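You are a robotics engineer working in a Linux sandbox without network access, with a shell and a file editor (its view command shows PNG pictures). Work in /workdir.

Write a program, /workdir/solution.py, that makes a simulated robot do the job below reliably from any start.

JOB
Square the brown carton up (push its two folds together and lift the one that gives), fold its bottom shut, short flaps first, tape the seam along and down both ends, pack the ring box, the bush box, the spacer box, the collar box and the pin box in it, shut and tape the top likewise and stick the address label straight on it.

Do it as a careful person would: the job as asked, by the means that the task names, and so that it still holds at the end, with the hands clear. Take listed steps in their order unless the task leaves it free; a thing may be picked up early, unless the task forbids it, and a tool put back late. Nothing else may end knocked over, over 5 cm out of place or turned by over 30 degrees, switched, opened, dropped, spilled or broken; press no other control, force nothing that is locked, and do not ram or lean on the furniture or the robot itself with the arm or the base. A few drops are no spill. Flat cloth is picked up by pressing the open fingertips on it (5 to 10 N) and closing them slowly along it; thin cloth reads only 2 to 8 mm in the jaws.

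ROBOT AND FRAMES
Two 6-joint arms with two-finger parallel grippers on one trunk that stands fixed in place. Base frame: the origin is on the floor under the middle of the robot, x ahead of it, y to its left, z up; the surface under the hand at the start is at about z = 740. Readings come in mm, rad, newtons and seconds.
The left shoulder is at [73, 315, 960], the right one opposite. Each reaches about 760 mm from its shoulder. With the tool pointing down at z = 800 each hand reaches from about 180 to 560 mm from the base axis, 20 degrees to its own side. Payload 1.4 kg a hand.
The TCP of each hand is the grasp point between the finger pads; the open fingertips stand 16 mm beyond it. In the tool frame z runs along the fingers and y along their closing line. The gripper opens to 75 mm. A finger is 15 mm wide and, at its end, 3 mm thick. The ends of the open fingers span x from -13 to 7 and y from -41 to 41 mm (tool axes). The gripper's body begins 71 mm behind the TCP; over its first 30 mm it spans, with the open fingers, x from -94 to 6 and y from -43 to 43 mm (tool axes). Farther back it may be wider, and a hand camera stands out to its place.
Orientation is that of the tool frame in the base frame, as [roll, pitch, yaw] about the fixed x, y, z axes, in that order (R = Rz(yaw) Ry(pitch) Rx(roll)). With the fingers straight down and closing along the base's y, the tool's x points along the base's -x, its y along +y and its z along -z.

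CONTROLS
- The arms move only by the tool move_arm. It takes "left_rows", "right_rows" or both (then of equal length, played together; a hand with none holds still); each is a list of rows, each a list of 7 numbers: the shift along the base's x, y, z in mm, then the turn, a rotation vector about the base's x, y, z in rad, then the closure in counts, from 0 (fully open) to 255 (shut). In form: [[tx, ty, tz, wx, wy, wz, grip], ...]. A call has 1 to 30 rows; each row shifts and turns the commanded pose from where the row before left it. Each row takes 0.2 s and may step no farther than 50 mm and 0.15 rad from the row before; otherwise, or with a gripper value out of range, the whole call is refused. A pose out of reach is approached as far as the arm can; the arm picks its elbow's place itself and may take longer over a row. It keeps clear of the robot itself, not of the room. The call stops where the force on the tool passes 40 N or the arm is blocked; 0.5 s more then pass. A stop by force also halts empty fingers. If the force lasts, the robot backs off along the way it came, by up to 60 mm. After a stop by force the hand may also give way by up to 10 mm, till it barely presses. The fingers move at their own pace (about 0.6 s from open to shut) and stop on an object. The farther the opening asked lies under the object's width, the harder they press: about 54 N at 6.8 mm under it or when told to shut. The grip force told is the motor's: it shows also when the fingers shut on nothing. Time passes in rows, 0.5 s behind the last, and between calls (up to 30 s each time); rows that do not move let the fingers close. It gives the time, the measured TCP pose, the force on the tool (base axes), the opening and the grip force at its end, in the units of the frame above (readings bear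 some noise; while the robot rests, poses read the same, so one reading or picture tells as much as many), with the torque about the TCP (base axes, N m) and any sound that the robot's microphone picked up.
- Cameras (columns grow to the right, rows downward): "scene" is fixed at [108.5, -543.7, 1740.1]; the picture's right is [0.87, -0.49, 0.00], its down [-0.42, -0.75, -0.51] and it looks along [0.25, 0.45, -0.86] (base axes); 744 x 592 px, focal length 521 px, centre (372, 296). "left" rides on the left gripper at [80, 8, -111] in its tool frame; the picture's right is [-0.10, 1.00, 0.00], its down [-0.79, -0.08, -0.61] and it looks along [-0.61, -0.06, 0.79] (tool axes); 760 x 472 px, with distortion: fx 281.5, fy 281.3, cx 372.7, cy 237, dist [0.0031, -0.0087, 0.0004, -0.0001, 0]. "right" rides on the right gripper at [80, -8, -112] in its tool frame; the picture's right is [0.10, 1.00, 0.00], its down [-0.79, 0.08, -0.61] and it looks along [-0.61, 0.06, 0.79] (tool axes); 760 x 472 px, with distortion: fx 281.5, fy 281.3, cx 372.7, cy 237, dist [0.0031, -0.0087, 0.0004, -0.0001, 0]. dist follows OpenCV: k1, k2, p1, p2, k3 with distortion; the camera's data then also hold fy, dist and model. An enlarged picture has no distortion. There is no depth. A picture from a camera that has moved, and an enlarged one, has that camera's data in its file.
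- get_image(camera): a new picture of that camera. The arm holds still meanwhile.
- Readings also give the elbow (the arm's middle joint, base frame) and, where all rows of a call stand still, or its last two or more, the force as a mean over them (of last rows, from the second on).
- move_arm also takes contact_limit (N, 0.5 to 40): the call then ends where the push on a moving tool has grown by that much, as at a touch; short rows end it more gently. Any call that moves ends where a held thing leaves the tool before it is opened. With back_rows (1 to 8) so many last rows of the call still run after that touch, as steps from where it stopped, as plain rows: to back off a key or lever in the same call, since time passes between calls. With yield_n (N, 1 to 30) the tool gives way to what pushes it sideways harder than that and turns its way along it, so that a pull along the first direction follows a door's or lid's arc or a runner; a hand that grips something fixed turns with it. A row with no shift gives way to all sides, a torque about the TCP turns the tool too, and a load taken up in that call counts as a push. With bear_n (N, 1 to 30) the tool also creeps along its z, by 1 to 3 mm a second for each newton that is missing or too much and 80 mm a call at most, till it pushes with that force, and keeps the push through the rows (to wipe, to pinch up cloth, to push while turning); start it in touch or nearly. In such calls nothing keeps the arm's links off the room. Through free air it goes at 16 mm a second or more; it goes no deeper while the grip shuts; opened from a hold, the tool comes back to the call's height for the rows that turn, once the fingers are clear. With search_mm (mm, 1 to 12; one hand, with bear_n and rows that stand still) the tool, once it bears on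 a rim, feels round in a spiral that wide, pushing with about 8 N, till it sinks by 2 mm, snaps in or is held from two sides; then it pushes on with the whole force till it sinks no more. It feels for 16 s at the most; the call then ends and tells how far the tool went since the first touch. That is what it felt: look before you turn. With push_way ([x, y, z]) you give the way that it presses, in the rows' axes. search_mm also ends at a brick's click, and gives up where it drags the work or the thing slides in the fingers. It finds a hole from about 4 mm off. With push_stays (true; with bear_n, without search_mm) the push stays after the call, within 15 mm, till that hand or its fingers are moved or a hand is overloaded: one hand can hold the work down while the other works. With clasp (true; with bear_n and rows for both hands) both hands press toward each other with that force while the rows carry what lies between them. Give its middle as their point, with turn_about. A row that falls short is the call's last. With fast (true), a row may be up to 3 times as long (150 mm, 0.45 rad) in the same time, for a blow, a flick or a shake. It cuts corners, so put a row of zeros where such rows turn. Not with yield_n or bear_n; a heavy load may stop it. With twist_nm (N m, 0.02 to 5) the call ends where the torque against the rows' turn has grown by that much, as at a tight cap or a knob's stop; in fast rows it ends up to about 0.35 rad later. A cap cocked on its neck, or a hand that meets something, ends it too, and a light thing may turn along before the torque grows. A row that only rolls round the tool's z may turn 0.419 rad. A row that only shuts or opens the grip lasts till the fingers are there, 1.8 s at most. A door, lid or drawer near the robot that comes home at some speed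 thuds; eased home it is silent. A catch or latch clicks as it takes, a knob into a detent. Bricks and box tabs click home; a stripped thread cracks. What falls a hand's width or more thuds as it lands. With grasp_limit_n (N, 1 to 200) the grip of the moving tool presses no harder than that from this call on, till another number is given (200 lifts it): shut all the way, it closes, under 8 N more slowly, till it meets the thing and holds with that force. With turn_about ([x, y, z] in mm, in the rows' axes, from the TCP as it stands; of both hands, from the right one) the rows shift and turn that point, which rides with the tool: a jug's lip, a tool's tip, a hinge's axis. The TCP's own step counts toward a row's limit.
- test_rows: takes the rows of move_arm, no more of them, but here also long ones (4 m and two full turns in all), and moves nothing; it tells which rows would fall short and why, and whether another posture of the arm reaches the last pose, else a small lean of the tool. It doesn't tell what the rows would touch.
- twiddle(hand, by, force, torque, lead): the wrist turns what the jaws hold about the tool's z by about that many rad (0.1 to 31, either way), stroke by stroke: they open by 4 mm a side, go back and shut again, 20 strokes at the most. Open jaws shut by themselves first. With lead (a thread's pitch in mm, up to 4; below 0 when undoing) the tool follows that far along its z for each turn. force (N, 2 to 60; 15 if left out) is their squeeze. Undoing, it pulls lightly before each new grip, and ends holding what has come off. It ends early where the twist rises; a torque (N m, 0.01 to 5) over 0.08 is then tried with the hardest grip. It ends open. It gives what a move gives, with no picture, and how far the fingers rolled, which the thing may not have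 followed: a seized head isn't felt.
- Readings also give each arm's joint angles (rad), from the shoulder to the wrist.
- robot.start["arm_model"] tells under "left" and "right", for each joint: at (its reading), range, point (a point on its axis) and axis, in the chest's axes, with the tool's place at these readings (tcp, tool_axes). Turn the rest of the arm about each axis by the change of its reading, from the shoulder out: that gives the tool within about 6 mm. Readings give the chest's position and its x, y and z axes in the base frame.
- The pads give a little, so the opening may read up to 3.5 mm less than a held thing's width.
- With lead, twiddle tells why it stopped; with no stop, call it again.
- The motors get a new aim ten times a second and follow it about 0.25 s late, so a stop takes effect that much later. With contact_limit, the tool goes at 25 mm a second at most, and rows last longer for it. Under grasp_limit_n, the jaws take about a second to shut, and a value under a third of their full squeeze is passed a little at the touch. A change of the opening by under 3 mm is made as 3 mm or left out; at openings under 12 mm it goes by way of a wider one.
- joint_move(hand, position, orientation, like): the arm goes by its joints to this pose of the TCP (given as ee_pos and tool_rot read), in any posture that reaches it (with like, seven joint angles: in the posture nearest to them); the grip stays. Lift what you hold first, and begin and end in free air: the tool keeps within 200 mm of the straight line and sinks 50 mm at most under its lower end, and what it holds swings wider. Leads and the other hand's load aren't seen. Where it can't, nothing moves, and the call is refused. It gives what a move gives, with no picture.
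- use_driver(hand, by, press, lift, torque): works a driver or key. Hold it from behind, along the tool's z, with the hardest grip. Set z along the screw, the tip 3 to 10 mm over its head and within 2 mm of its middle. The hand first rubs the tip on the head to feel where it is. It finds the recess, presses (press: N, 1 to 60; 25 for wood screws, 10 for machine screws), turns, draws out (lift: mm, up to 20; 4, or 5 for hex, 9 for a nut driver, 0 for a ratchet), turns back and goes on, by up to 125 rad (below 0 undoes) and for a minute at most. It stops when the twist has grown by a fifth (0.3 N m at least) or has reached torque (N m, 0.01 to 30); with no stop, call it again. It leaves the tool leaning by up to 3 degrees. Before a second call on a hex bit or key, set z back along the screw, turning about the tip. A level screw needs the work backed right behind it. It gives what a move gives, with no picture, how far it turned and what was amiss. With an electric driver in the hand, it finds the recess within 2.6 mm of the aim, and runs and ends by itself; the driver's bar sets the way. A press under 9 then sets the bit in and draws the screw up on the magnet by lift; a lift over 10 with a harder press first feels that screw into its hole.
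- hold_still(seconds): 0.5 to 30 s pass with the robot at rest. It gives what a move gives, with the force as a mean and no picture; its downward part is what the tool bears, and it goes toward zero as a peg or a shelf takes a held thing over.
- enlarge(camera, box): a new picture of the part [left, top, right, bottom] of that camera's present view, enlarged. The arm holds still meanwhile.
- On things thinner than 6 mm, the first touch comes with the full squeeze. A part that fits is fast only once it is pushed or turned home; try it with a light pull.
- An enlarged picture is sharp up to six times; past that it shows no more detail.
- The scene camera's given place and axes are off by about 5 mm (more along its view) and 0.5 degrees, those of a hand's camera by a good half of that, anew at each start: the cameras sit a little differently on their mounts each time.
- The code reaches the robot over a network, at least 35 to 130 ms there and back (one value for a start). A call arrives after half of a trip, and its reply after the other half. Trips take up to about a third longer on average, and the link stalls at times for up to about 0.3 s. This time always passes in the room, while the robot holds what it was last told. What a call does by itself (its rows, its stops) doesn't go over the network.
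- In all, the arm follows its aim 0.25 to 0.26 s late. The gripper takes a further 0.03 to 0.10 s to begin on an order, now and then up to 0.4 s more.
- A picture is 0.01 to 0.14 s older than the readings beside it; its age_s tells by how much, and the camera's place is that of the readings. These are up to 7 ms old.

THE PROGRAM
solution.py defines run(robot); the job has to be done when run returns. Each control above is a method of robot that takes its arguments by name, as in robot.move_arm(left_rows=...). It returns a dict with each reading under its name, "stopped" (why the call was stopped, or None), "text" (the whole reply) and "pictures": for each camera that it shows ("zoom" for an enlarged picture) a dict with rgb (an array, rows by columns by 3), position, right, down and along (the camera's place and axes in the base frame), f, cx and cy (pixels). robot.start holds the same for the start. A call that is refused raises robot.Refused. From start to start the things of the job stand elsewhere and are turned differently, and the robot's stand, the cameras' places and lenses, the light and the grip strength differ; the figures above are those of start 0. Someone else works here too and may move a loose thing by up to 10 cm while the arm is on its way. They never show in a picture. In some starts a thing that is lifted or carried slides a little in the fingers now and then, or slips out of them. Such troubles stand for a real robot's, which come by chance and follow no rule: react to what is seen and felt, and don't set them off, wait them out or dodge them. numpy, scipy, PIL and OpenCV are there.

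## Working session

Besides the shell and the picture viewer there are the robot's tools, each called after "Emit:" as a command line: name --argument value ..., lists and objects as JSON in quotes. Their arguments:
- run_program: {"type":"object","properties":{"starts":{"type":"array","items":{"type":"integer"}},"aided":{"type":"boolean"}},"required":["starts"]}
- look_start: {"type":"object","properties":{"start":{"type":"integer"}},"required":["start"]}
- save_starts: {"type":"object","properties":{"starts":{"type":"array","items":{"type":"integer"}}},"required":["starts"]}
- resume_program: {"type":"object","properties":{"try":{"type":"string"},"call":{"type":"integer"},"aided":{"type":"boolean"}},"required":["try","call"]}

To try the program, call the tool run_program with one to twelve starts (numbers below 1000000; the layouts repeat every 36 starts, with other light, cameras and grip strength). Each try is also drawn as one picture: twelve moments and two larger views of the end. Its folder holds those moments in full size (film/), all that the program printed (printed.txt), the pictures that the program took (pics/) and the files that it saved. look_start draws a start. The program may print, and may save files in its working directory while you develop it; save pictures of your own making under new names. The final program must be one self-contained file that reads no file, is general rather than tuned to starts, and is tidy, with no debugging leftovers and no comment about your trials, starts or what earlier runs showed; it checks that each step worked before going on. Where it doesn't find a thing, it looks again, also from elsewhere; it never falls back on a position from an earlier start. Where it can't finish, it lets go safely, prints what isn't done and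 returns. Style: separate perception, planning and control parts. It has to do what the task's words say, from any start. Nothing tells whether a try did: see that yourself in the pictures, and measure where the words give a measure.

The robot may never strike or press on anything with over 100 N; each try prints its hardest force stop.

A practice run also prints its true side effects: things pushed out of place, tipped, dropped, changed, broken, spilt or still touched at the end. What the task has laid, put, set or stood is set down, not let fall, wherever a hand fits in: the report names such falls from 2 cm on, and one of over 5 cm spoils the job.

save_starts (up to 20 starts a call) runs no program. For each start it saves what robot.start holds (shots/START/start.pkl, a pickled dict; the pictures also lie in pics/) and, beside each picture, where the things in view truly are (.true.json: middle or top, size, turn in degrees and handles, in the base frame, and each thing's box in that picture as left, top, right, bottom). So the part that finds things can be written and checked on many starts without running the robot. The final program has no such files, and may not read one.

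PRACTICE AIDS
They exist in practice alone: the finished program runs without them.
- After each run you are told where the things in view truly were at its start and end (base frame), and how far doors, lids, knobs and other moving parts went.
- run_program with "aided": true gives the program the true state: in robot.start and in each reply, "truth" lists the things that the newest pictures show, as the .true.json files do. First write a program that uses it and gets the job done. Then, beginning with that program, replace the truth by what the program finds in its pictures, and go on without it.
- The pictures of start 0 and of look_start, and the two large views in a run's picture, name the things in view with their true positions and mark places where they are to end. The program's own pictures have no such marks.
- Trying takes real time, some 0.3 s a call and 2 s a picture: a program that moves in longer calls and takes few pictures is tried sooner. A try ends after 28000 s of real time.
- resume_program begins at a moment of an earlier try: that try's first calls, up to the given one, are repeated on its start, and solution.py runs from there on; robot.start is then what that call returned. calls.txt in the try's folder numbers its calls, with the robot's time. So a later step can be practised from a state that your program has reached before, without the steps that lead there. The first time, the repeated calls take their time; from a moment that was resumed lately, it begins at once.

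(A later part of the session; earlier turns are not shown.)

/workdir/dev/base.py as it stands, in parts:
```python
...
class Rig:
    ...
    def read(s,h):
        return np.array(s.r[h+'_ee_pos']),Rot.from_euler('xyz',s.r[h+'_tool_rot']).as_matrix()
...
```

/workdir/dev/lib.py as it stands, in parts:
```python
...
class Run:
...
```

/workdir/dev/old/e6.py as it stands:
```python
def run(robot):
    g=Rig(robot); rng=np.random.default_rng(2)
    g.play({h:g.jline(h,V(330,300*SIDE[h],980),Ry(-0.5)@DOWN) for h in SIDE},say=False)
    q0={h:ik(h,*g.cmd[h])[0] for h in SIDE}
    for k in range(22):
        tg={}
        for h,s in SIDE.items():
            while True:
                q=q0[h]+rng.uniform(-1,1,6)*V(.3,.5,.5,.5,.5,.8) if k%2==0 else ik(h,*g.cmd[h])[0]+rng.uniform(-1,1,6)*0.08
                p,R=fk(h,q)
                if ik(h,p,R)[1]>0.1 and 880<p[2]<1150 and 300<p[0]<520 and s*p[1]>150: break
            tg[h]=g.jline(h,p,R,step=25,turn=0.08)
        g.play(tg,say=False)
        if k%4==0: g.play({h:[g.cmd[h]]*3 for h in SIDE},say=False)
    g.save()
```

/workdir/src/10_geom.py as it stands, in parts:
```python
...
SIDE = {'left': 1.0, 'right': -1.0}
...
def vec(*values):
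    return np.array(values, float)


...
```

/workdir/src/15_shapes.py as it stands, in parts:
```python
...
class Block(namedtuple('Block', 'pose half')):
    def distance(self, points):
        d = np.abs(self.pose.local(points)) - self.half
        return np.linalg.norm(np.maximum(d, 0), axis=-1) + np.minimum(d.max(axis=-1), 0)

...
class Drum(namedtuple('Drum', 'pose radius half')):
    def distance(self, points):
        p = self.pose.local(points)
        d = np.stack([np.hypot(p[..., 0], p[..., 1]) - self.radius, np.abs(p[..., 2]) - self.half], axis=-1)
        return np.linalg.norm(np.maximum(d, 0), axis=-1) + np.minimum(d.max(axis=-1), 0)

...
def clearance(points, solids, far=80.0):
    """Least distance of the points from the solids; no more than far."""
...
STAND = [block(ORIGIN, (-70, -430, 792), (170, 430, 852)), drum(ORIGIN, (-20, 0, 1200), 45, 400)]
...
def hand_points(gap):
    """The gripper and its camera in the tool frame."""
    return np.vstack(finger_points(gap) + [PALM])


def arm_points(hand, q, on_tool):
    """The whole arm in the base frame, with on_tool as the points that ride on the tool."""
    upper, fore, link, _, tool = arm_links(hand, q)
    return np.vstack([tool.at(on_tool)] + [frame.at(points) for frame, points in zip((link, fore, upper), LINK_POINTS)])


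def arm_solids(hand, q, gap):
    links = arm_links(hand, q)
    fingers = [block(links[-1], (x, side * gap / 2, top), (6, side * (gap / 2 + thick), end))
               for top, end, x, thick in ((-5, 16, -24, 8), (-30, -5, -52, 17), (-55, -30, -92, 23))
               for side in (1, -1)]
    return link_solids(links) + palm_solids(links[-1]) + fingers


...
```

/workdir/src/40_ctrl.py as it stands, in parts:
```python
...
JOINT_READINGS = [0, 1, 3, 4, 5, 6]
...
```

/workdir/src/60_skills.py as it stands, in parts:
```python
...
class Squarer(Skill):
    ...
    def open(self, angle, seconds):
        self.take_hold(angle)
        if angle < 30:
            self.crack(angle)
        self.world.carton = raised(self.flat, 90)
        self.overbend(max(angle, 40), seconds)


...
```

```bash
cd /workdir; for s in 0 1 20; do echo "--- $s"; awk '/== 2/{p=1} p' runs/063_start$s/trace.txt | cut -c1-190 | grep -v "squeeze\|recover\|no free way\|> put" | sed 's/approached as far as the arm can//' | head -48; done
```

```text
--- 0
 115   188s == 2 square the carton up
 121   197s carton [428.7 -32.5  -0.3] z 744 up 0.00 shear -88.3 l=-0 r=-0 n=0 f=0 fit 0.96 moved [-0.8 -0.6 -0.1] err [-1.4 -0.9 -3.2] | bb=0 fb=0 lb=0 rb=-0 bt=0 ft=0 lt=0 bw=178 lw=2 rw=2
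 121   197s > drag 
 131   212s carton [ 415.  -128.1    0.8] z 744 up 0.00 shear -88.2 l=-0 r=0 n=-0 f=-0 fit 0.97 moved [ 5.  16.8  0.8] err [-1.3 -2.5 -2.8] | bb=0 fb=0 lb=0 bt=0 ft=0 lt=0 bw=178 lw=2 0.2s
 131   212s > drag 
 141   229s carton [ 413.1 -134.4    1.3] z 744 up 0.00 shear -88.2 l=-0 r=0 n=-0 f=-0 fit 0.97 moved [ 3.1 10.6  1.3] err [-1.7 -2.7 -2.7] | bb=0 fb=0 lb=0 bt=0 ft=0 lt=0 bw=178 lw=2 0.2s
 141   229s > take_hold 2.0
 147   242s > crack 2.0
 153   252s > overbend 40 7.0
 163   279s carton [409.3 -39.7   0.4] z 828 up 0.00 shear 2.4 l=0 r=0 n=0 f=-0 fit 0.96 moved [-3.7 89.4 -0.9]  | bb=0 lb=0 rb=0 bt=-0 ft=0 lt=1 rt=-0 bw=88 lw=92 rw=92 0.2s
 163   279s == 3 fold the bottom shut
 163   279s > carry  (0, 35)
 175   304s carton [376.  -43.2   1.2] z 876 up 1.00 shear 2.3 l=1 r=0 n=0 f=-0 fit 0.92 moved [-4.   6.8  1.2] err [-0.2  4.2  0.2] | fb=1 lb=2 rb=0 lt=1 rt=-0 bw=93 lw=87 rw=87 0.2s
 175   304s > crease_shorts ['left', 'right']
 185   327s carton [381.2 -46.5   2.2] z 876 up 1.00 shear 1.1 l=95 r=92 n=-0 f=-11 fit 0.96 moved [ 5.2 -3.3  1.1]  | bb=-1 fb=-1 lb=93 rb=93 lt=1 rt=-0 lw=88 rw=88 0.2s
 185   327s > crease_longs
 195   349s carton [442.7 -30.8  16.4] z 877 up 1.00 shear 2.6 l=96 r=93 n=44 f=28 fit 0.90 moved [61.5 15.7 14.1] err [ 1.7 -8.3  0.9] | bb=27 fb=20 lb=93 rb=92 lt=1 bw=92 lw=88 rw=88 0.3s
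 195   349s > crease_longs
 206   366s carton [487.9  -2.9  26.7] z 877 up 1.00 shear 1.1 l=95 r=93 n=22 f=21 fit 0.83 moved [45.1 27.9 10.3] err [-6.5 -6.8  0.9] | bb=27 fb=22 lb=93 rb=92 lt=1 bw=92 lw=88 rw=88 0.2s
 206   366s > crease_longs
 210   373s   !! reach right [468.9 -41.5 985.1] [ 20.3  47.5  42.5  88.4  39.6 -99.9] -0.4
 212   377s   !! reach right [485.1 -33.5 946.8] [ 20.8  67.8  13.8 105.9  40.6 -99. ] -17.9
 213   381s   !! reach right [ 478.7 -126.6 1051.5] [   9.2   53.5   15.2  116.1   39.1 -116.9] -28.1
 217   385s carton [395.6 -75.7  40.1] z 876 up 1.00 shear -0.5 l=94 r=95 n=21 f=29 fit 0.96 moved [-92.3 -72.8  13.4] err [ 0.6 -2.4  0.5] | bb=29 fb=22 lb=92 rb=92 rt=-0 bw=91 lw=89 rw=89 
 217   385s > crease_longs
 218   386s   !! reach right [ 355.4 -185.  1097.7] [   7.6   -3.7   86.1   85.    50.8 -118.3] -0.3
 221   392s   !! reach right [ 358.7 -140.6 1005.6] [   9.5   18.7   85.3   95.1   40.3 -138.3] -20.3
 223   396s   !! reach right [ 399.9 -106.1  946.3] [  16.4   43.6   59.6  102.7   45.8 -124. ] -14.7
 224   399s   !! reach right [ 417.7 -196.5 1051.4] [   0.7   40.6   41.5  126.1   45.6 -146. ] -38.1
 228   406s carton [390.5 -75.5  41.4] z 878 up 1.00 shear -0.5 l=94 r=95 n=27 f=48 fit 0.97 moved [-5.1  0.2  1.3] err [-0.5 -0.1  1.6] | bb=49 fb=26 lb=92 rb=92 lt=1 bw=92 lw=88 rw=88 0.2s
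 228   406s PRINT fold the bottom shut: the flaps do not stay folded
 232   409s carton [390.9 -76.6  41.6] z 877 up 1.00 shear -0.9 l=94 r=95 n=27 f=46 fit 0.97 moved [ 0.4 -1.1  0.1] err [-0.  -1.2  0.9] | bb=49 fb=26 lb=92 rb=92 lt=1 bw=92 lw=88 rw=88 0.2s
 232   409s > carry  (0, 15) 11.0
 247   438s carton [391.3 -48.9   2.7] z 876 up 1.00 shear -1.5 l=94 r=94 n=26 f=47 fit 0.94 moved [11.3  1.1  2.7] err [ 0.6 -3.1  0.4] | bb=49 fb=26 lb=92 rb=92 rt=-0 bw=92 lw=88 rw=88 0.2
 247   438s > crease_longs
 258   455s carton [422.7 -45.9   7.7] z 877 up 1.00 shear -3.7 l=95 r=93 n=25 f=43 fit 0.50 moved [31.4  3.   5. ] err [-10.5 -11.3   1.1] | bb=46 fb=28 lb=92 rb=92 lt=1 bw=92 lw=88 rw=88 0
 262   459s carton [433.2 -36.9  19.8] z 875 up 1.00 shear -2.2 l=93 r=93 n=29 f=46 fit 0.97 moved [41.9 12.  17.1] err [ 0.  -2.3 -0.7] | bb=46 fb=28 lb=92 rb=92 lt=1 bw=92 lw=88 rw=88 0.3s
 262   459s > crease_longs
 268   469s   !! reach right [ 415.  -157.3 1050.3] [   5.8   19.7   72.5   89.2   37.9 -112.1] -1.2
 269   473s   !! reach right [ 414.6 -158.2 1049.4] [   5.9   19.6   72.7   88.8   38.5 -110.8] -0.8
 273   476s carton [415.3 -41.2  20.1] z 877 up 1.00 shear -2.7 l=94 r=92 n=27 f=54 fit 0.96 moved [-17.9  -4.3   0.3] err [ 0.6 -0.5  1. ] | bb=52 fb=26 lb=92 rb=92 lt=1 bw=92 lw=88 rw=88 0
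 273   476s > crease_longs
 279   487s   !! reach right [ 398.1 -160.7 1052.7] [   5.6   16.1   76.6   89.4   38.2 -112.8] -1.4
 280   490s   !! reach right [ 398.  -160.5 1052.1] [   6.    16.    76.5   89.2   39.  -112.5] -1.2
 284   493s carton [449.4 -31.4  26.2] z 878 up 1.00 shear -1.6 l=96 r=59 n=26 f=55 fit 0.57 moved [34.1  9.8  6.1] err [ -8.6 -14.5   1.8] | bb=50 fb=28 lb=92 rb=92 lt=1 bw=92 lw=88 rw=88 0
 288   501s carton [458.3 -19.4  36.6] z 875 up 1.00 shear -1.8 l=94 r=92 n=30 f=49 fit 0.96 moved [43.  21.8 16.5] err [ 0.3 -2.5 -0.9] | bb=50 fb=28 lb=92 rb=92 ft=-1 bw=92 lw=88 rw=88 0.3
 288   501s > crease_longs
 289   502s   !! reach right [ 385.2 -118.3 1017. ] [ 17.7  24.2  69.3  87.5  49.7 -80.7] 0.5
--- 1
  99   161s == 2 square the carton up
 105   170s carton [423.3 -26.   -1.7] z 746 up 0.00 shear -87.0 l=-0 r=-0 n=0 f=-0 fit 0.80 moved [-3.3 -1.2 -0.9] err [-0.3 -2.3 -0.5] | bb=0 fb=0 lb=0 rb=-0 bt=-0 lt=0 rt=-0 bw=178 lw=2 r
 105   170s > drag 
 115   188s carton [446.6 -97.8   1. ] z 747 up 0.00 shear -86.8 l=-0 r=0 n=-0 f=0 fit 0.90 moved [-3.4 22.2  1. ] err [1.1 3.2 0. ] | bb=0 lb=0 rb=0 bt=-0 ft=0 lt=0 bw=178 lw=2 0.2s
 115   188s > drag 
 125   205s carton [ 447.6 -110.2    0.8] z 744 up -0.00 shear -91.5 l=-0 r=0 n=-0 f=0 fit 0.58 moved [-2.4  9.8  0.8] err [ 2.7 -1.2 -2.6] | bb=0 lb=0 rb=0 bt=-0 ft=0 lt=0 bw=178 lw=2 0.2s
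 129   210s carton [ 446.7 -109.2    1.3] z 743 up -0.00 shear -90.7 l=-0 r=-0 n=0 f=0 fit 0.56 moved [-3.3 10.8  1.3] err [ 1.8 -0.2 -3.6] | bb=0 rb=0 bt=-0 ft=0 lt=0 bw=178 lw=2 0.3s
 133   216s carton [ 445.1 -108.9    1. ] z 748 up 0.00 shear -87.0 l=-0 r=-0 n=0 f=-1 fit 0.97 moved [-4.9 11.   1. ] err [0.2 0.  0.7] | bb=0 fb=0 lb=0 rb=0 lt=0 bw=178 lw=2 rw=2 0.4s
 133   216s > take_hold 2.0
 140   231s   !! stopped stopped in row 7 (left hand): the force on the tool passed its limit at 40 N (the readings are from after the stop); the commanded pose is now the measured one ('lef
 140   231s PRINT square the carton up: stopped in row 7 (left hand): the force on the tool passed its limit at 40 N (the readings are from after the stop); the commanded pose is now the mea
 150   247s carton [ 446.  -110.7    1. ] z 747 up 0.00 shear -86.2 l=-0 r=-0 n=-0 f=-0 fit 0.95 moved [ 0.9 -1.7 -0. ] err [0.6 0.7 0.5] | bb=-0 fb=0 rb=0 bt=-0 ft=0 lt=0 rt=0 bw=178 lw=2 r
 150   247s > take_hold 2.0
 156   259s > crack 2.0
 162   269s > overbend 40 7.0
 172   295s carton [442.3 -20.8   0.1] z 829 up 0.01 shear 2.8 l=0 r=-0 n=0 f=-1 fit 0.95 moved [-3.5 82.9 -0.9] err [1.7 2.1 0.5] | bb=-0 lb=-0 rb=0 bt=-0 lt=1 rt=0 bw=89 lw=91 rw=91 0.2s
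 172   295s == 3 fold the bottom shut
 172   295s > carry  (0, 35)
 185   321s carton [416.2  26.3  -0.7] z 877 up 1.00 shear -2.2 l=0 r=-1 n=0 f=-1 fit 0.97 moved [-3.8  1.3 -0.7] err [3.2 2.  0.6] | bb=-0 fb=1 lb=-0 rb=0 lt=1 rt=0 bw=90 lw=90 rw=90 0.2s
 185   321s > crease_shorts ['left', 'right']
 194   340s carton [420.7  22.3   0.7] z 877 up 1.00 shear -0.5 l=94 r=103 n=-1 f=-1 fit 0.96 moved [ 4.5 -4.   1.4]  | bb=-2 fb=-1 lb=93 rb=94 lt=1 rt=0 lw=88 rw=88 0.2s
 194   340s > crease_longs
 205   358s carton [452.4  29.7  13.9] z 877 up 1.00 shear -0.4 l=96 r=109 n=18 f=23 fit 0.66 moved [31.7  7.4 13.2] err [-13.4 -14.7   1.1] | bb=30 fb=20 lb=93 rb=94 lt=1 bw=92 lw=88 rw=88 
 205   358s > crease_longs
 216   377s carton [465.6  41.1  19.5] z 878 up 1.00 shear 3.1 l=94 r=108 n=42 f=40 fit 0.73 moved [13.2 11.4  5.5] err [-6.6 -4.2  1.6] | bb=44 fb=42 lb=93 rb=94 lt=1 bw=92 lw=88 rw=88 0.2s
 216   377s == 4 tape the bottom
 216   377s > carry  (0, 15) 11.0
 230   401s carton [462.7 -51.2  34.8] z 877 up 1.00 shear 2.9 l=93 r=108 n=42 f=40 fit 0.94 moved [2.7 6.8 2.8] err [-1.6  9.   1.2] | bb=44 fb=42 lb=93 rb=94 lt=1 bw=92 lw=88 rw=88 0.2s
 235   414s red tape gun [ 399.5 -427.8  769. ] -85 err [1.1 2.9 0. ] 5.7 tilt 0
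 235   414s > pick right lean 0 gap 50 [ 399.5 -427.8  769. ]/-85  4.0 [ 423.4 -526.   769. ]
 240   423s    gap 21.8
 240   423s > hold_flaps
 247   438s > first_end
 248   440s    roll (-160, -54.0, -15.0)  [-158.4    1.4  -58. ]
 251   444s    roll (-134.7, -54.0, -15.0) [2. 0.] [-142.3    0.5  -57.7]
 252   446s    roll (-134.7, -54.0, -15.0) [3. 0.] [-132.9    0.7  -55.9]
 253   447s   ! heard: rip
 253   447s    roll (-134.7, -54.0, -15.0) [4. 0.] [-135.1    0.8  -57. ]
 254   449s    roll (-134.7, -10, -15.0) (4.5, 0) [-125.2    2.7  -20.7]
 255   451s    roll (-98, 20, -15.0)  [-100.3   -2.1   18.8]
 255   451s > along_seam
 256   453s    roll (-100, 12, -12) [ 0. -2.] [-99.7   1.1   6.5]
 257   454s    roll (-100, 12, -12) [ 0. -3.] [-99.1   0.9   7.2]
 258   455s    roll (-100, 12, -12) [ 0. -4.] [-99.5   0.9   7. ]
 259   456s   ! heard: snap, rip
 259   456s    roll (-100, 12, -12) [ 0. -5.] [-99.9   0.8   7.1]
 260   459s   ! heard: rip, rip
 260   459s    roll (-50, 12, -10) (0.5, -5.5) [-52.3   0.5   8. ]
--- 20
 175   276s == 2 square the carton up
 181   285s carton [457.9 -46.4   0.3] z 747 up 0.00 shear -86.6 l=-0 r=0 n=0 f=-0 fit 0.90 moved [-3.2  2.9 -0.4] err [-0.7  2.8  0.1] | bb=0 lb=0 rb=-0 bt=0 rt=-0 bw=178 lw=2 rw=2 0.2s
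 181   285s > drag 
 191   300s carton [ 422.2 -115.2    0.2] z 745 up 0.00 shear -91.8 l=-0 r=0 n=-0 f=-0 fit 0.53 moved [12.2  4.7  0.2] err [ 0.4 -2.6 -2.3] | bb=0 fb=0 lb=0 rb=0 bt=0 ft=0 lt=0 rt=0 bw=178 l
 196   311s carton [ 423.2 -113.4    1.6] z 747 up 0.00 shear -86.7 l=0 r=0 n=-0 f=-0 fit 0.83 moved [13.2  6.5  1.6] err [ 1.3 -0.8 -0.2] | bb=0 fb=0 lb=0 bt=0 ft=0 lt=0 bw=178 lw=2 0.4s
 196   311s > take_hold 2.0
 204   328s > crack 2.0
 210   338s > overbend 40 7.0
 220   364s carton [418.7   1.8  -0.7] z 828 up 0.00 shear 2.5 l=1 r=0 n=0 f=-0 fit 0.94 moved [ -4.2 107.7  -2.4] err [ 4.6  2.5 -0.4] | bb=0 lb=0 rb=0 bt=-1 lt=1 bw=88 lw=92 rw=92 0.2s
 220   364s == 3 fold the bottom shut
 220   364s > carry  (0, 35)
 235   394s carton [380.2 -46.    3.4] z 876 up 1.00 shear -3.8 l=1 r=0 n=0 f=-0 fit 0.94 moved [0.2 4.  3.4] err [ 4.1 -0.4  0.4] | fb=1 lb=2 rb=2 lt=1 rt=0 bw=95 lw=85 rw=85 0.1s
 235   394s > crease_shorts ['left', 'right']
 241   410s   ! left hand out of reach, : row 15 (row 15: the arm would meet the other arm; short by 8.0 mm and 0.07 rad)
 241   410s   ! right hand out of reach, : row 15 (row 15: the arm would meet the other arm; short by 4.0 mm and 0.035 rad)
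 241   410s PRINT fold the bottom shut: out of reach
 253   464s carton [389.7 -60.7   1.5] z 877 up 1.00 shear -1.3 l=-2 r=-1 n=1 f=0 fit 0.95 moved [  9.5 -14.7  -1.9]  | bb=-1 fb=-1 lb=110 rb=110 lt=1 rt=0 lw=88 rw=88 0.2s
 253   464s > crease_shorts ['left', 'right']
 264   482s carton [392.4 -57.7   1.9] z 878 up 1.00 shear -2.7 l=112 r=99 n=-2 f=-2 fit 0.96 moved [2.7 3.  0.5]  | bb=-1 fb=-1 lb=112 rb=112 lt=1 rt=0 lw=88 rw=88 0.2s
 264   482s > crease_longs
 275   501s carton [412.  -67.8   3.2] z 879 up 1.00 shear -2.6 l=110 r=100 n=37 f=27 fit 0.62 moved [ 19.6 -10.1   1.3] err [ -8.2 -13.7   2.6] | bb=34 fb=36 lb=103 rb=103 lt=1 bw=92 lw=88 
 275   501s > crease_longs
 286   517s carton [437.9 -56.9   9.8] z 878 up 1.00 shear -0.8 l=110 r=104 n=39 f=39 fit 0.96 moved [25.9 11.   6.6] err [ 3.2 -1.4  2.2] | bb=41 fb=40 lb=103 rb=103 lt=1 bw=92 lw=88 rw=88 
 286   517s == 4 tape the bottom
 286   517s > carry  (0, 15) 11.0
 299   537s carton [455.3 -64.   30.9] z 878 up 1.00 shear -1.1 l=110 r=104 n=39 f=39 fit 0.85 moved [-4.7 -6.  -1.1] err [8.5 1.3 2.1] | bb=41 fb=40 lb=102 rb=103 bt=2 lt=1 bw=88 lw=92 0.2s
 304   546s red tape gun [ 364.3 -468.   769. ] -100 err [2.4 3.6 0. ] 0.6 tilt 0
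 304   546s > pick right lean 0 gap 50 [ 364.3 -468.   769. ]/-100  4.0 [ 362.2 -569.1  769. ]
 309   555s    gap 21.8
 309   555s > hold_flaps
 318   573s > first_end
 319   575s    roll (-160, -54.0, -15.0)  [-157.8    2.9  -57.2]
 321   578s    roll (-134.7, -54.0, -15.0) [2. 0.] [-133.2    0.5  -54.6]
 322   579s    roll (-134.7, -54.0, -15.0) [3. 0.] [-133.9   -0.6  -55.2]
 323   580s    roll (-134.7, -54.0, -15.0) [4. 0.] [-134.5   -0.5  -55.2]
 324   582s   ! heard: rip
 324   582s    roll (-134.7, -54.0, -15.0) [5. 0.] [-128.2    0.4  -55.7]
 325   584s    roll (-134.7, -10, -15.0) (5.5, 0) [-111.4    7.7  -17.3]
 326   586s    roll (-98, 20, -15.0)  [-97.6   1.5  17.7]
 326   586s > along_seam
 327   588s   ! heard: snap, rip
 327   588s    roll (-100, 12, -12) [ 0. -2.] [-96.7   2.6   8.2]
 328   590s    roll (-50, 12, -10) (0.5, -2.5) [-45.8   3.    8.4]
 331   604s   ! heard: snap, rip, rip, rip, rip
 332   605s   ! heard: rip
 332   605s    roll (113, 12, 30) (0.5, -6.5) [114.9   1.4  10. ]
 332   605s > second_end
 333   610s    roll (146, -14, 62.0)  [146.7   1.9 -16.5]
```

```bash
cd /workdir; grep -ln "long" dev/e*.py dev/old/* 2>/dev/null; cat dev/e5.py dev/e6.py dev/e7.py dev/e8.py | cut -c1-260
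```

```text
dev/old/60_job_old.py
dev/old/dev_old.py
dev/old/e1.py
dev/old/e2.py
dev/old/e26.py
dev/old/e27.py
dev/old/e29.py
dev/old/e30.py
dev/old/e42.py
dev/old/p1.py
def pinch(F,x,z,pitch,roll=1): return F@placed((x,0,z),axes((cos(pitch),0,-sin(pitch)),(0,roll,0)),TIP)
def dab(L,x,y,z,lean=25): return L@placed((x,y,z),axes((-sin(lean),0,-cos(lean)),(1,0,0)),(0,0,16))
@guarded
def run(g):
    W=TW(g,true_carton(g,SHUT_FLAPS,SHUT_FLAPS,-1)); M=Mover(g,W); S=W.carton.seam; L=g.mem['L']
    def tell(): 
        t=g.T['address label']; print('label',L.local(t['centre']),wrap(t['yaw']+90-L.yaw,180),t['size'],t['tilt'],vec(*t['foot_top_z'])-L.p[2],g['left'].force)
    M.move(40,right=[dab(L,42,0,12),dab(L,5,0,14,35)]); g.zoom(L.p,110); tell()
    M.move(30,push={'right':pressing(-6*UP)},rest=2,right=dab(L,5,0,0,35)); g.zoom(L.p,110); tell()
    g.jaws(2,left=9); g.zoom(L.p,110); tell(); g.mark('opened')
    for x,z in ((-55,10),(-70,12),(-100,20)):
        M.move(30,left=pinch(L,x,z,28)); g.zoom(L.p,110); tell()
    M.move(left=pinch(L,-190,70,28)); g.mark('away')
    M.move(40,right=[dab(L,5,0,14,35),dab(L,-38,0,25,35)]); g.zoom(L.p,110); tell()
    M.move(30,push={'right':pressing(-6*UP)},rest=2,right=dab(L,-38,0,0,35)); g.zoom(L.p,110); tell()
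    M.move(40,right=[dab(L,-38,0,25,35)]); M.move(right=dab(L,130,0,70,35)); g.zoom(L.p,110); tell(); g.shot('left'); g.mark('done')
def fin(K,h,y,z,lean,gap=0,pt=None):
    s=SIDE[h]
    return K@placed((0,y,z),rot_x(-s*lean)@DOWN,pt if pt is not None else TIP)
def dragto(g,M,K,G):
    def T(K,z): return {'left':K@placed((0,70,z),rot_y(-12)@DOWN,TIP),'right':K@placed((0,-200,z),rot_y(-12)@DOWN,TIP)}
    g.jaws(left=0,right=0); M.travel(**T(K,40)); M.move(50,**T(K,14))
    P={h:pressing(-5*UP) for h in SIDE}
    M.move(40,push=P,rest=1,**T(K,9)); M.move(80,push=P,**T(G,9)); M.move(60,**T(G,50))
@guarded
def run(g):
    W=TW(g); M=Mover(g,W); K=flat_frame(g)
    for h in SIDE: g.home_command(h,g[h].pose.shifted(10,0,10))
    dragto(g,M,K,flat_pose(405,50,0)); g.see(K.at(0,-80,0),300); K=flat_frame(g); g.mark('dragged')
def fin(K,h,y,z,lean,pt):
    return K@placed((0,y,z),rot_x(-SIDE[h]*lean)@DOWN,pt)
def trial(g,M,K,bl,gap,b,lg=0):
    L=lambda y,z=0: fin(K,'left',y,z,bl,(0,3 if not lg else lg/2+3,16))
    R=lambda y,z: fin(K,'right',y+gap*cos(b),z,b,(0,gap/2,16))
    g.jaws(left=lg,right=gap)
    y0=-290-gap/3
    M.move(left=L(150,30),right=R(y0,45)); 
    M.move(50,left=L(150,3),right=R(y0,19)); g.settle(*SIDE)
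    P=lambda F,z,dl=2,dr=0:{'left':pressing(K.R@vec(0,-F,-dl-F*z/410)),'right':pressing(K.R@vec(0,F,F*z/410-dr))}
    M.move(30,push=P(0,0,2.5,2),rest=1,left=L(146,-1),right=R(y0,12))
    M.move(40,push=P(0,0,2.5,2),left=L(128,-1),right=R(y0,12))
    M.move(30,push=P(8,0,2.5,2),rest=2,left=L(124,-1),right=R(-290,12))
    print('touch',K.local(g['left'].pose.at(TIP)),K.local(g['right'].pose.at(TIP)),g['right'].opening)
    for F in (9,12,15,18,21,24,27):
        M.move(40,push=P(F,25,2.5),rest=2,left=L(124,-1),right=R(-289,35))
        g.T={k:v for k,v in g.T.items() if 'now' not in v}; g.zoom(K.at(0,-80,0),300); t=g.T['brown carton']['tilt']
        if opened(g)>4 or t<1: break
    print('RESULT',(bl,gap,b,lg),'F',F,'opened',opened(g),'tilt',t,K.local(g['left'].pose.at(TIP)),K.local(g['right'].pose.at(TIP)),g['left'].force,g['right'].force)
    M.move(40,push=P(4,0),left=L(124),right=R(-290,14))
    M.move(40,left=L(140,3),right=R(-298,15)); M.move(left=L(140,30),right=R(-300,45)); g.zoom(K.at(0,-80,0),300)
def dragto(g,M,K,G):
    def T(K,z): return {'left':K@placed((0,70,z),rot_y(-12)@DOWN,TIP),'right':K@placed((0,-200,z),rot_y(-12)@DOWN,TIP)}
    g.jaws(left=0,right=0); M.move(**T(K,40)); M.move(50,**T(K,14))
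    P={h:pressing(-5*UP) for h in SIDE}
    M.move(40,push=P,rest=1,**T(K,9)); M.move(80,push=P,**T(G,9)); M.move(60,**T(G,50)); g.zoom(K.at(0,-80,0),300)
@guarded
def run(g):
    W=TW(g); M=Mover(g,W); G=flat_pose(400,15,0)
    for a in ((35,14,20),(20,14,20),(50,14,20),(35,14,28),(35,20,10),(35,12,14),(35,14,45),(10,14,20)):
        K=flat_frame(g)
        if K.gap(G)[0]>25 or K.gap(G)[1]>5: dragto(g,M,K,G)
        trial(g,M,flat_frame(g),*a); g.mark()
def fin(K,h,y,z,lean,gap=0,pt=None):
    s=SIDE[h]
    return K@placed((0,y,z),rot_x(-s*lean)@DOWN,pt if pt is not None else TIP)
def dragto(g,M,K,G):
    def T(K,z): return {'left':K@placed((0,70,z),rot_y(-12)@DOWN,TIP),'right':K@placed((0,-200,z),rot_y(-12)@DOWN,TIP)}
    g.jaws(left=0,right=0); M.travel(**T(K,40)); M.move(50,**T(K,14))
    P={h:pressing(-5*UP) for h in SIDE}
    M.move(40,push=P,rest=1,**T(K,9)); M.move(80,push=P,**T(G,9)); M.move(60,**T(G,50))
def fin(K,h,y,z,lean,pt):
    return K@placed((0,y,z),rot_x(-SIDE[h]*lean)@DOWN,pt)
def trial(g,M,K,bl,mode):
    L=lambda y,z=0: fin(K,'left',y,z,bl,(0,3,16))
    if mode=='closed':
        gap=0; R=lambda y,z: fin(K,'right',y-2,z-12,10,(0,3,16))
    else:
        gap,b=mode; R=lambda y,z: fin(K,'right',y+gap*cos(b),z,b,(0,gap/2,16))
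    g.jaws(left=0,right=gap)
    M.move(left=L(140,40),right=R(-300,50)); 
    y0=-302 if gap==0 else -296
    M.move(50,left=L(135,4),right=R(y0,17)); g.settle(*SIDE)
    P=lambda F,z,dl=2,dr=0:{'left':pressing(K.R@vec(0,-F,-dl-F*z/410)),'right':pressing(K.R@vec(0,F,F*z/410-dr))}
    M.move(30,push=P(0,0,2,1.5),rest=1,left=L(133),right=R(y0,13))
    M.move(30,push=P(7,0,2,1),rest=2,left=L(124),right=R(-290,13))
    print('touch',K.local(g['left'].pose.at(TIP)),K.local(g['right'].pose.at(TIP)),g['right'].opening); tipzoom(g,'right',70); tipzoom(g,'left',70)
    for F in (7,10,13,16,20,24):
        M.move(40,push=P(F,35),rest=2,left=L(124),right=R(-288,45))
        print('F',F,K.local(g['left'].pose.at(TIP)),K.local(g['right'].pose.at(TIP)))
        g.see(K.at(0,-80,0),300)
        if opened(g)>5: break
    M.move(40,push=P(4,0),left=L(124),right=R(-290,14))
    M.move(40,left=L(140,3),right=R(-300,14)); M.move(left=L(140,40),right=R(-300,50)); g.see(K.at(0,-80,0),300)
@guarded
def run(g):
    W=TW(g); M=Mover(g,W)
    K=flat_frame(g)
    for h in SIDE: g.home_command(h,g[h].pose.shifted(10,0,10))
    dragto(g,M,K,flat_pose(405,50,0)); g.see(K.at(0,-80,0),300); g.mark('dragged')
    for bl,mode in ((35,'closed'),(35,(14,20)),(50,'closed'),(50,(14,20))):
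        print('#####',bl,mode); trial(g,M,flat_frame(g),bl,mode); g.mark('trial')
```

```bash
cd /workdir; ls dev/old | tr '\n' ' '; cat dev/old/e30.py dev/old/e42.py | cut -c1-260; grep -n -A22 "def .*long" dev/old/60_job_old.py | cut -c1-200 | head -70
```

```text
60_job_old.py build_old.py dev_old.py e1.py e10.py e11.py e12.py e13.py e14.py e15.py e16.py e17.py e18.py e19.py e2.py e20.py e21.py e22.py e23.py e24.py e25.py e26.py e27.py e28.py e29.py e3.py e30.py e31.py e32.py e33.py e34.py e35.py e36.py e37.py e38.py e39.py e4.py e40.py e41.py e42.py e43.py e44.py e5.py e6.py p1.py p2.py t10.py t11.py t12.py t13.py t14.py t15.py t16.py t17.py t18.py t19.py t2.py t20.py t3.py t4.py t6.py t7.py t8.py t9.py @guarded
def run(g):
    g.say=False
    S=flat_pose(417,12,2,923); ks={'left':1,'right':-1}
    both=lambda a,**k:{h:long_tip(h,S,ks[h],a,**k) for h in SIDE}
    g.move(50,push={h:long_push(S,ks[h],6.5) for h in SIDE},**both(95)); g.see(S.p,200)
    g.move(70,**{h:[both(a)[h] for a in np.linspace(90,30,6)]+[both(30)[h].shifted(0,SIDE[h]*90,50)] for h in SIDE}); g.see(S.p,200); g.mark('creased')
    shift_carton(g,flat_pose(417,12,2,877),flat_pose(435,-35,20,877)); g.mark('shifted')
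    g.move(left=g['left'].aim.shifted(0,40,90),right=g['right'].aim.shifted(0,-40,90))
    g.see(vec(380,-300,770)); G=gun_pose(g); Gp=grasp(45,1); pick_gun(g,G,Gp); g.see(G.p); showgun(g); g.mark('gun')
    g.see(vec(435,-35,900)); t=g.T['brown carton inside top']; print(t)
    S=flat_pose(t['centre'][0],t['centre'][1],t['yaw']+180,931); g.mem['S']=S
    hold_flaps(g,S); g.mark('held')
@guarded
def run(g):
    g.say=False
    S=flat_pose(400,22,-3,839); W={'left':28,'right':0}
    both=lambda a,**k:{h:short_tip(h,S,a,w=W[h]*np.clip(a/60,0,1),**k) for h in SIDE}
    for h in SIDE: print(h,[round(solve_arm(h,both(a)[h])[1]) for a in range(-90,180,30)]); check(g,h,both(-90)[h],0)
    g.jaws(left=0,right=0); g.swing(**{h:p.shifted(0,SIDE[h]*45,60) for h,p in both(-90).items()}); g.move(80,**{h:[p.shifted(0,SIDE[h]*40,0),p] for h,p in both(-90).items()}); g.see(S.p,260)
    push={h:flap_push(S,s,3,-70) for h,s in SIDE.items()}
    for a0,a1 in ((-90,-45),(-45,0),(0,97)):
        g.move(70,push=push,**{h:[both(a)[h] for a in np.linspace(a0,a1,7)] for h in SIDE}); g.see(S.p,260)
    h='right'
    g.move(70,push={h:flap_push(S,-1,5)},right=[both(a)[h] for a in np.linspace(97,177,8)]); g.see(S.p,200)
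    g.move(70,right=[both(a)[h] for a in np.linspace(177,75,8)]+[both(75)[h].shifted(0,-70,50)]); g.see(S.p,200); g.mark('shorts')
    ks={'left':1,'right':-1}; long=lambda h,a,**k:long_tip(h,S,ks[h],a,**k)
    g.move(right=[g[h].aim.shifted(0,-60,0),long(h,0,out=30).shifted(0,-130,10),long(h,0,out=20)]); g.settle(h); g.see(S.p,200)
    g.move(70,push={h:long_push(S,-1,4)},right=[long(h,a) for a in np.linspace(0,42,6)]); g.see(S.p,200); g.mark('locked')
    h='left'; a=g[h].aim
    g.move(80,left=[a.shifted(0,15,12),a.shifted(0,110,45)]); g.see(S.p,200)
    g.move(left=[long(h,0,out=30).shifted(0,135,10),long(h,0,out=20)]); g.settle(h); g.see(S.p,200)
    g.move(70,push={h:long_push(S,1,4)},left=[long(h,a) for a in np.linspace(0,42,6)]); g.see(S.p,200)
    g.move(70,push={h:long_push(S,ks[h],6) for h in SIDE},rest=1,**{h:[long(h,a) for a in np.linspace(42,95,6)] for h in SIDE}); g.see(S.p,200)
    g.move(70,**{h:[long(h,a) for a in np.linspace(90,30,6)]+[long(h,30).shifted(0,SIDE[h]*90,50)] for h in SIDE}); g.see(S.p,200); g.mark('creased')
```

```bash
cd /workdir; grep -h -A7 "^def long_tip\|^def long_push" dev/old/*.py dev/*.py | cut -c1-260 | head -40; cat dev/old/e29.py | cut -c1-260
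```

```text
def long_tip(h,S,k,a,r=68,out=0,y=16):
    # k=-1 near flap, +1 far flap
    s=SIDE[h]; n=4.5+out+(np.interp(a,[0,40],[11,0]) if k>0 else 2)
    p=(k*(85-r*sin(a)+n*cos(a)),s*y,4+r*cos(a)+n*sin(a))
    lean=np.interp(a,[0,90],[25,0]) if k<0 else np.interp(a,[0,40],[12,0])*-1
    z=rot_y(k*lean)@vec(0,-s*sin(50),-cos(50))
    return S@placed(p,axes(z,(0,s,0)),(3,0,16))
def fold_longs(g,S,ks,top=92):
--
def long_push(S,k,full=4.5):
    def f(pose):
        p=S.local(pose.at(TIP)); a=deg(math.atan2(85-k*p[0],p[2]-4))-4
        return wrench(pose,S.R@vec(-k*cos(a),0,-sin(a))*full*np.clip((a+5)/25,0,1),TIP)
    return f
def shift_carton(g,C,goal,p0=50,gap=70,z=0):
    g.jaws(left=gap,right=gap)
    both=lambda C,out=0:{h:clasp(h,C,0,z,out,p0) for h in SIDE}
@guarded
def run(g):
    g.say=False
    S=flat_pose(413,13,0,923); ks={'left':1,'right':-1}
    both=lambda a,**k:{h:long_tip(h,S,ks[h],a,**k) for h in SIDE}
    push={h:long_push(S,ks[h],5) for h in SIDE}
    for a0,a1 in ((0,30),(30,55),(55,80),(80,93)):
        g.move(70,push=push,**{h:[both(a)[h] for a in np.linspace(a0,a1,5)] for h in SIDE}); g.see(S.p,200)
        for h in SIDE: print(h,g[h].pose.p-g[h].aim.p,g[h].force,g[h].miss)
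    g.mark('longs down')
```

View /workdir/runs/063_start6/film.png

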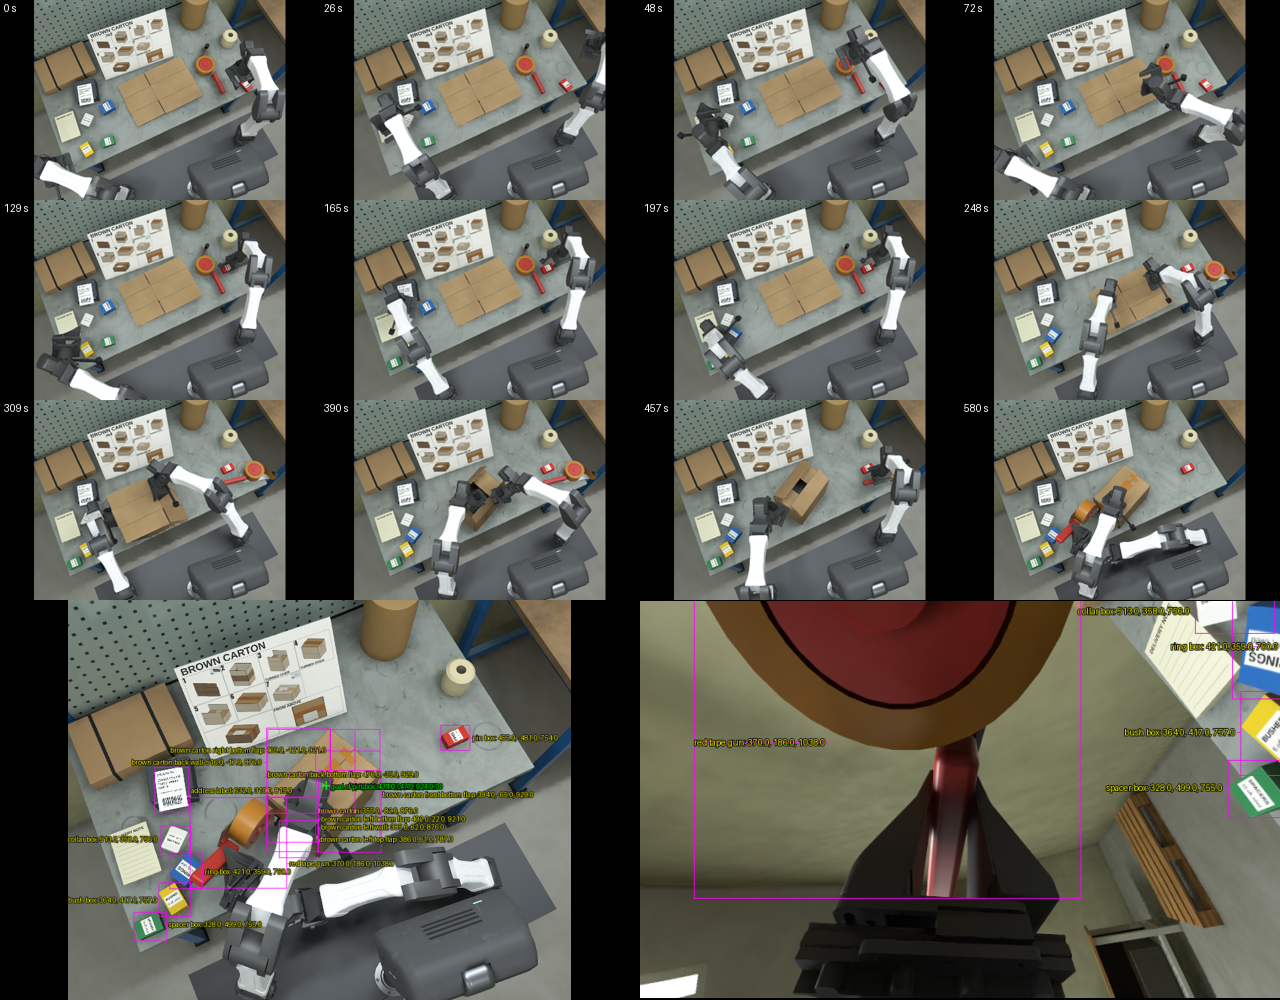

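```bash
cd /workdir; cat > /tmp/v.py <<'E'
exec(open('/workdir/dev/lib.py').read())
for nm in ('063_start13','063_start8','063_start6','063_start20','063_start1'):
    R=Run(nm); k=0
    for n,(n_,name,r,aims) in R.calls.items():
        t=r.get('text') or ''
        if 'out of reach' in t and k<2:
            k+=1; print(nm,n,[l[:330] for l in t.split('\n') if 'out of reach' in l])
            for h in SIDE:
                q=np.degrees(np.array(r[h+'_joint angles'])[JOINT_READINGS]); print('   ',h,q,vec(*r[h+'_ee_pos']),r[h+'_finger_gap'])
            ql,qr=(np.degrees(np.array(r[h+'_joint angles'])[JOINT_READINGS]) for h in SIDE)
            P=arm_points('left',ql,hand_points(r['left_finger_gap'])); S=arm_solids('right',qr,r['right_finger_gap'])
            d=np.array([s.distance(P) for s in S]); i,j=np.unravel_index(d.argmin(),d.shape); print('    clearance %.0f'%d.min(),'right solid',i,'left pt',j,len(hand_points(10)),P[j],'stand',clearance(arm_points('right',qr,hand_points(50)),STAND))
    if nm[-2:] in('13','t8'): print(R.last.world.gun)
E
python3 /tmp/v.py; ls runs/063_start6/film; grep -n "meet" dev/*.py dev/old/*.py | cut -c1-160 | head
```

```text
063_start13 125 ["right hand out of reach, approached as far as the arm can: row 5 (row 5: the arm would meet the robot's body; short by 7.0 mm and 0.052 rad)"]
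    left [  4.8  -0.6 148.   32.3 101.6 -86.1] [263.4 359.4 821.9] 57.6
    right [  0.9 -30.1 141.8  38.9  92.    5.9] [ 277.3 -298.1  922.6] 50.0
    clearance 495 right solid 11 left pt 375 440 [ 258.4  245.5 1000.5] stand 66.00146560175017
063_start13 129 ["right hand out of reach, approached as far as the arm can: row 5 (row 5: the arm would meet the robot's body; short by 5.0 mm and 0.035 rad)"]
    left [  4.9  -0.7 147.9  32.4 101.6 -86.1] [264.3 359.2 822.1] 57.6
    right [  1.1 -30.7 141.8  39.4  92.2   6.2] [ 275.8 -297.6  924.5] 50.0
    clearance 494 right solid 11 left pt 375 440 [ 258.6  245.1 1001.2] stand 65.86481555860837
Pose(p=array([ 294.6, -300.9,  769. ]), R=array([[ 1. , -0.1,  0. ],
       [ 0.1,  1. ,  0. ],
       [ 0. ,  0. ,  1. ]]))
063_start8 119 ["right hand out of reach, approached as far as the arm can: row 4 (row 4: the arm would meet the robot's body; short by 15.0 mm and 0.087 rad)"]
    left [-66.4  31.7  99.   49.   89.5  20.1] [212.7 607.4 829.5] 74.9
    right [ -2.  -22.3 140.   42.2  86.1  -0.4] [ 265.7 -296.2  902.5] 49.4
    clearance 529 right solid 2 left pt 588 440 [ 83.8 264.5 951.3] stand 68.10491031141817
063_start8 123 ["right hand out of reach, approached as far as the arm can: row 4 (row 4: the arm would meet the robot's body; short by 11.0 mm and 0.07 rad)"]
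    left [-66.4  31.7  99.   49.1  89.5  20.1] [212.9 608.2 830.4] 74.9
    right [ -1.7 -24.1 139.8  43.   86.1   0. ] [ 265.5 -294.6  909.2] 49.4
    clearance 529 right solid 2 left pt 588 440 [ 83.8 264.5 951.3] stand 67.54203148355703
Pose(p=array([ 280.3, -297.8,  769. ]), R=array([[ 1., -0.,  0.],
       [ 0.,  1.,  0.],
       [ 0.,  0.,  1.]]))
063_start6 288 ['left hand out of reach, approached as far as the arm can: row 3 (row 3: the arm would meet the other arm; short by 18.0 mm and 0.052 rad)']
    left [ 43.7  14.3 105.2  19.6 100.2  61.5] [395.4 -32.8 949.1] 9.6
    right [ 78.8  32.9  97.8 -39.3 139.2 -56.8] [ 312.1  202.9 1039.8] 21.8
    clearance 18 right solid 0 left pt 526 440 [ 185.3  135.9 1177.3] stand 59.83942366218156
063_start6 290 ['right hand out of reach, approached as far as the arm can: row 3 (row 3: the arm would meet the other arm; short by 14.0 mm and 0.017 rad)']
    left [ 43.7  13.8 100.3  34.3 100.1  61. ] [372.9 -11.4 951.8] 9.8
    right [ 77.2  32.9  94.2 -40.3 137.5 -58.6] [ 327.7  207.8 1067.5] 21.8
    clearance 9 right solid 0 left pt 526 440 [ 185.9  135.4 1189.2] stand 65.43207802294364
063_start20 174 ["right hand out of reach, approached as far as the arm can: row 1 (row 1: the arm can't take that pose from this posture; short by 0.0 mm and 0.052 rad)"]
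    left [  5.3  34.5 100.8  44.1 131.5  94.2] [455.4 340.7 818.1] 61.5
    right [-35.6  35.3 107.6  34.7  91.8  67.1] [ 374.2 -481.8  774.6] 32.0
    clearance 519 right solid 2 left pt 659 440 [104.2 259.7 943.9] stand 65.02531736961794
063_start20 241 ['left hand out of reach, approached as far as the arm can: row 15 (row 15: the arm would meet the other arm; short by 8.0 mm and 0.07 rad)', 'right hand out of reach, approached as far as the arm can: row 15 (row 15: the arm would meet the other arm; short by 4.0 mm and 0.035 rad)']
    left [ 41.2  32.7  83.2  58.3  86.7 -46.9] [378.5  51.2 885.1] 0.0
    right [ 30.1  26.2  96.4  55.3  86.8 -59.9] [ 387.4 -143.1  872.6] 0.0
    clearance -8 right solid 0 left pt 475 440 [ 427.6  -61.7 1029.1] stand 66.95833618785048
063_start1 268 ['left hand out of reach, approached as far as the arm can: row 19 (row 19: the arm would meet the other arm; short by 27.0 mm and 0.052 rad)']
    left [32.9 21.2 77.8 35.1 85.5 39.1] [ 469.4  -13.  1036.6] 10.4
    right [ 80.3  29.9 104.7 -48.2 134.3 -60.3] [ 291.6  203.8 1047.8] 21.8
    clearance 25 right solid 3 left pt 685 440 [ 148.6  257.  1072. ] stand 52.55464676282779
00_0s.png
01_26s.png
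02_48s.png
03_72s.png
04_129s.png
05_165s.png
06_197s.png
07_248s.png
08_309s.png
09_390s.png
10_457s.png
11_580s.png
```

```bash
cd /workdir; grep -c snap runs/*/printed.txt | grep -v ":0"; for f in $(grep -l snap runs/*/printed.txt | tail -3); do echo $f; grep -B1 -A1 "snap\|rip" $f | cut -c1-170 | head -42; done
```

```text
runs/032_start6/printed.txt:1
runs/034_start6/printed.txt:1
runs/037_start6/printed.txt:1
runs/038_start6/printed.txt:1
runs/042_start6/printed.txt:1
runs/043_start6/printed.txt:1
runs/044_start6/printed.txt:1
runs/050_start6/printed.txt:1
runs/052_start6/printed.txt:1
runs/044_start6/printed.txt
224 0 (136, -14, 88) [139.   -0.7 -16.1  87.7] [60.8 29.9 -1.4]
  !! 225 heard: rip
  !! stopped 225 stopped in row 3 (left hand): the arm was blocked (hand on something outside); the commanded pose is now the measured one
225 7 (135, -14, 88) [130.8   0.6 -24.6  87.6] [58.2 27.7  3.6]
  !! 226 heard: rip
  !! stopped 226 stopped in row 9 (left hand): the arm was blocked (hand on something outside); the commanded pose is now the measured one
--
== mark 226 stuck t 325.7
  !! 230 heard: snap
   #239 bb=90 fb=90 lb=93 rb=93 lt=1 bw=92 lw=88 rw=88 [425.0, -108.0, 876.0] [240.0, 101.0, 4.0] -66.0 90
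runs/050_start6/printed.txt
460 (-140, -52, -15) [-144.9   -2.5  -49.2  -14.5]
  !! 461 heard: rip
461 (-135, -52, -15) [-127.1    1.   -50.9  -16. ]
  !! 462 heard: rip
462 (-135, -10, -15) [-126.3    9.3  -15.5  -16.3]
   #463 fb=90 lb=90 rb=90 bt=90 ft=89 lt=90 rt=93 bw=91 lw=89 rw=89 [527.0, -40.0, 792.0] [240.0, 101.0, 4.0] -73.0 90
  !! 464 heard: rip
464 (-135, 16, -15) [-93.1  23.6  12.5 -21.3]
--
== mark 473 free t 746.3
  !! 474 heard: snap
475 (114, 12, 30) [ 53.   36.6 -10.   40.9]
--
== mark 476 end t 755.5
  !! 477 heard: rip
477 (137, -16, 70) [131.5  -4.1  10.3  74. ]
runs/052_start6/printed.txt
== mark 463 free t 740.8
  !! 464 heard: rip, rip, rip, rip
  !! 465 heard: rip
[105.3   4.5   9.7]
--
3 [133.3   0.8 -13.4] 
  !! 474 heard: rip
4 [133.3   0.3 -12.5] heard: rip
  !! 475 heard: rip
[130.    1.5 -51.6]
--
== mark 476 stuck t 767.9
  !! 480 heard: snap
   #481 lb=90 bt=90 ft=90 lt=90 bw=91 lw=89 [536.0, -21.0, 792.0] [240.0, 101.0, 4.0] -62.0 90
```

```bash
cd /workdir; grep -v "^truly" runs/052_start6/printed.txt | cut -c1-150 | head -60; grep -l "rip" dev/*.py dev/old/*.py; ls -t dev/old/*.py | head -5; cat dev/old/e44.py | cut -c1-240
```

```text
{'name': 'leaflet', 'centre': [776.0, -34.0, 873.0], 'size': [420.0, 193.0, 265.0], 'yaw': -94.0, 'tilt': 0, 'foot_top_z': [740.0, 1005.0]}
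== mark 463 free t 740.8
  !! 464 heard: rip, rip, rip, rip
  !! 465 heard: rip
[105.3   4.5   9.7]
[147.9  -1.  -13.8]
   #469 fb=90 lb=90 bt=90 ft=90 lt=90 rt=93 bw=91 lw=89 [532.0, -16.0, 792.0] [240.0, 101.0, 4.0] -61.0 90
== mark 469 round t 756.3
[30. 30.  0.] (array([ 47.7,  26.2, 112.4,   2.3, 112.1,  74.8]), np.float64(43.15835160282512))
   #472 fb=90 lb=90 rb=90 bt=90 ft=90 lt=90 rt=93 bw=91 lw=89 rw=89 [532.0, -16.0, 792.0] [240.0, 101.0, 4.0] -61.0 90
== mark 472 propped t 763.5
3 [133.3   0.8 -13.4] 
  !! 474 heard: rip
4 [133.3   0.3 -12.5] heard: rip
  !! 475 heard: rip
[130.    1.5 -51.6]
   #476 fb=90 lb=90 rb=90 bt=90 ft=90 lt=90 rt=93 bw=91 lw=89 rw=89 [536.0, -21.0, 792.0] [240.0, 101.0, 4.0] -62.0 90
== mark 476 stuck t 767.9
  !! 480 heard: snap
   #481 lb=90 bt=90 ft=90 lt=90 bw=91 lw=89 [536.0, -21.0, 792.0] [240.0, 101.0, 4.0] -62.0 90
   #488 fb=90 rb=90 bt=90 ft=90 lt=90 rt=93 bw=91 rw=89 [536.0, -21.0, 792.0] [240.0, 101.0, 4.0] -62.0 90
== mark 488 gun down t 793.8
dev/base.py
dev/e1.py
dev/e10.py
dev/e2.py
dev/e9.py
dev/old/e10.py
dev/old/e11.py
dev/old/e12.py
dev/old/e34.py
dev/old/e36.py
dev/old/e38.py
dev/old/e5.py
dev/old/p1.py
dev/old/p2.py
dev/old/build_old.py
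dev/old/dev_old.py
dev/old/60_job_old.py
dev/old/t20.py
dev/old/t19.py
@guarded
def run(g):
    g.say=False
    S0=g.mem['S']; S=seam(g,845); print(S.p,S.yaw); Gp=grasp(45,1)
    def go(v,Fu,Fz,*pts,rest=0,see=False,left=None):
        push=gpush(Gp,S,Fu,Fz); kw={}
        if left: kw['left']=left[0]; push['left']=lambda p:wrench(p,S.R@vec(-0.8*Fu,0,-left[1]),TIP)
        g.move(v,push=push,rest=rest,right=[gun_at(S,*p)@Gp for p in pts],**kw); print(g.n,pts[-1],roller(g,S,Gp))
        if see: g.see(S.at(pts[-1][0]*.5,0,0),170)
    H=(g['left'].aim,10)
    go(30,0,0,(-140,-52,-15))
    go(30,6.5,0,(-135,-52,-15),rest=1,left=H)
    go(30,6.5,0,(-135,-10,-15),left=H,see=True)
    go(30,6,0,(-135,16,-15),left=H)
    go(60,0,0,(-103,14,-15),left=H,see=True)
    go(30,0,-5.5,(-103,12,-12),rest=1)
    go(40,0.5,-5.5,(-55,12,-10),see=True); g.mark('run')
    g.move(60,left=[hold_pose(S,15,15),hold_pose(S,60,50)])
    g.move(left=[hold_pose(S,200,60)]); g.swing(left=tool_pose('left',vec(-60,20,85,75,90,-50))); g.see(S.p,170); g.mark('free')
    go(40,0.5,-5.5,(0,12,0),(60,12,15),(114,12,30),see=True); g.mark('end')
    go(40,0,0,(116,18,30),(145,16,55),(146,-16,70),(137,-16,70)); g.mark('round')
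    go(30,-6.5,0,(135,-16,70),rest=1,see=True)
    go(30,-6.5,0,(135,-54,70),see=True)
```

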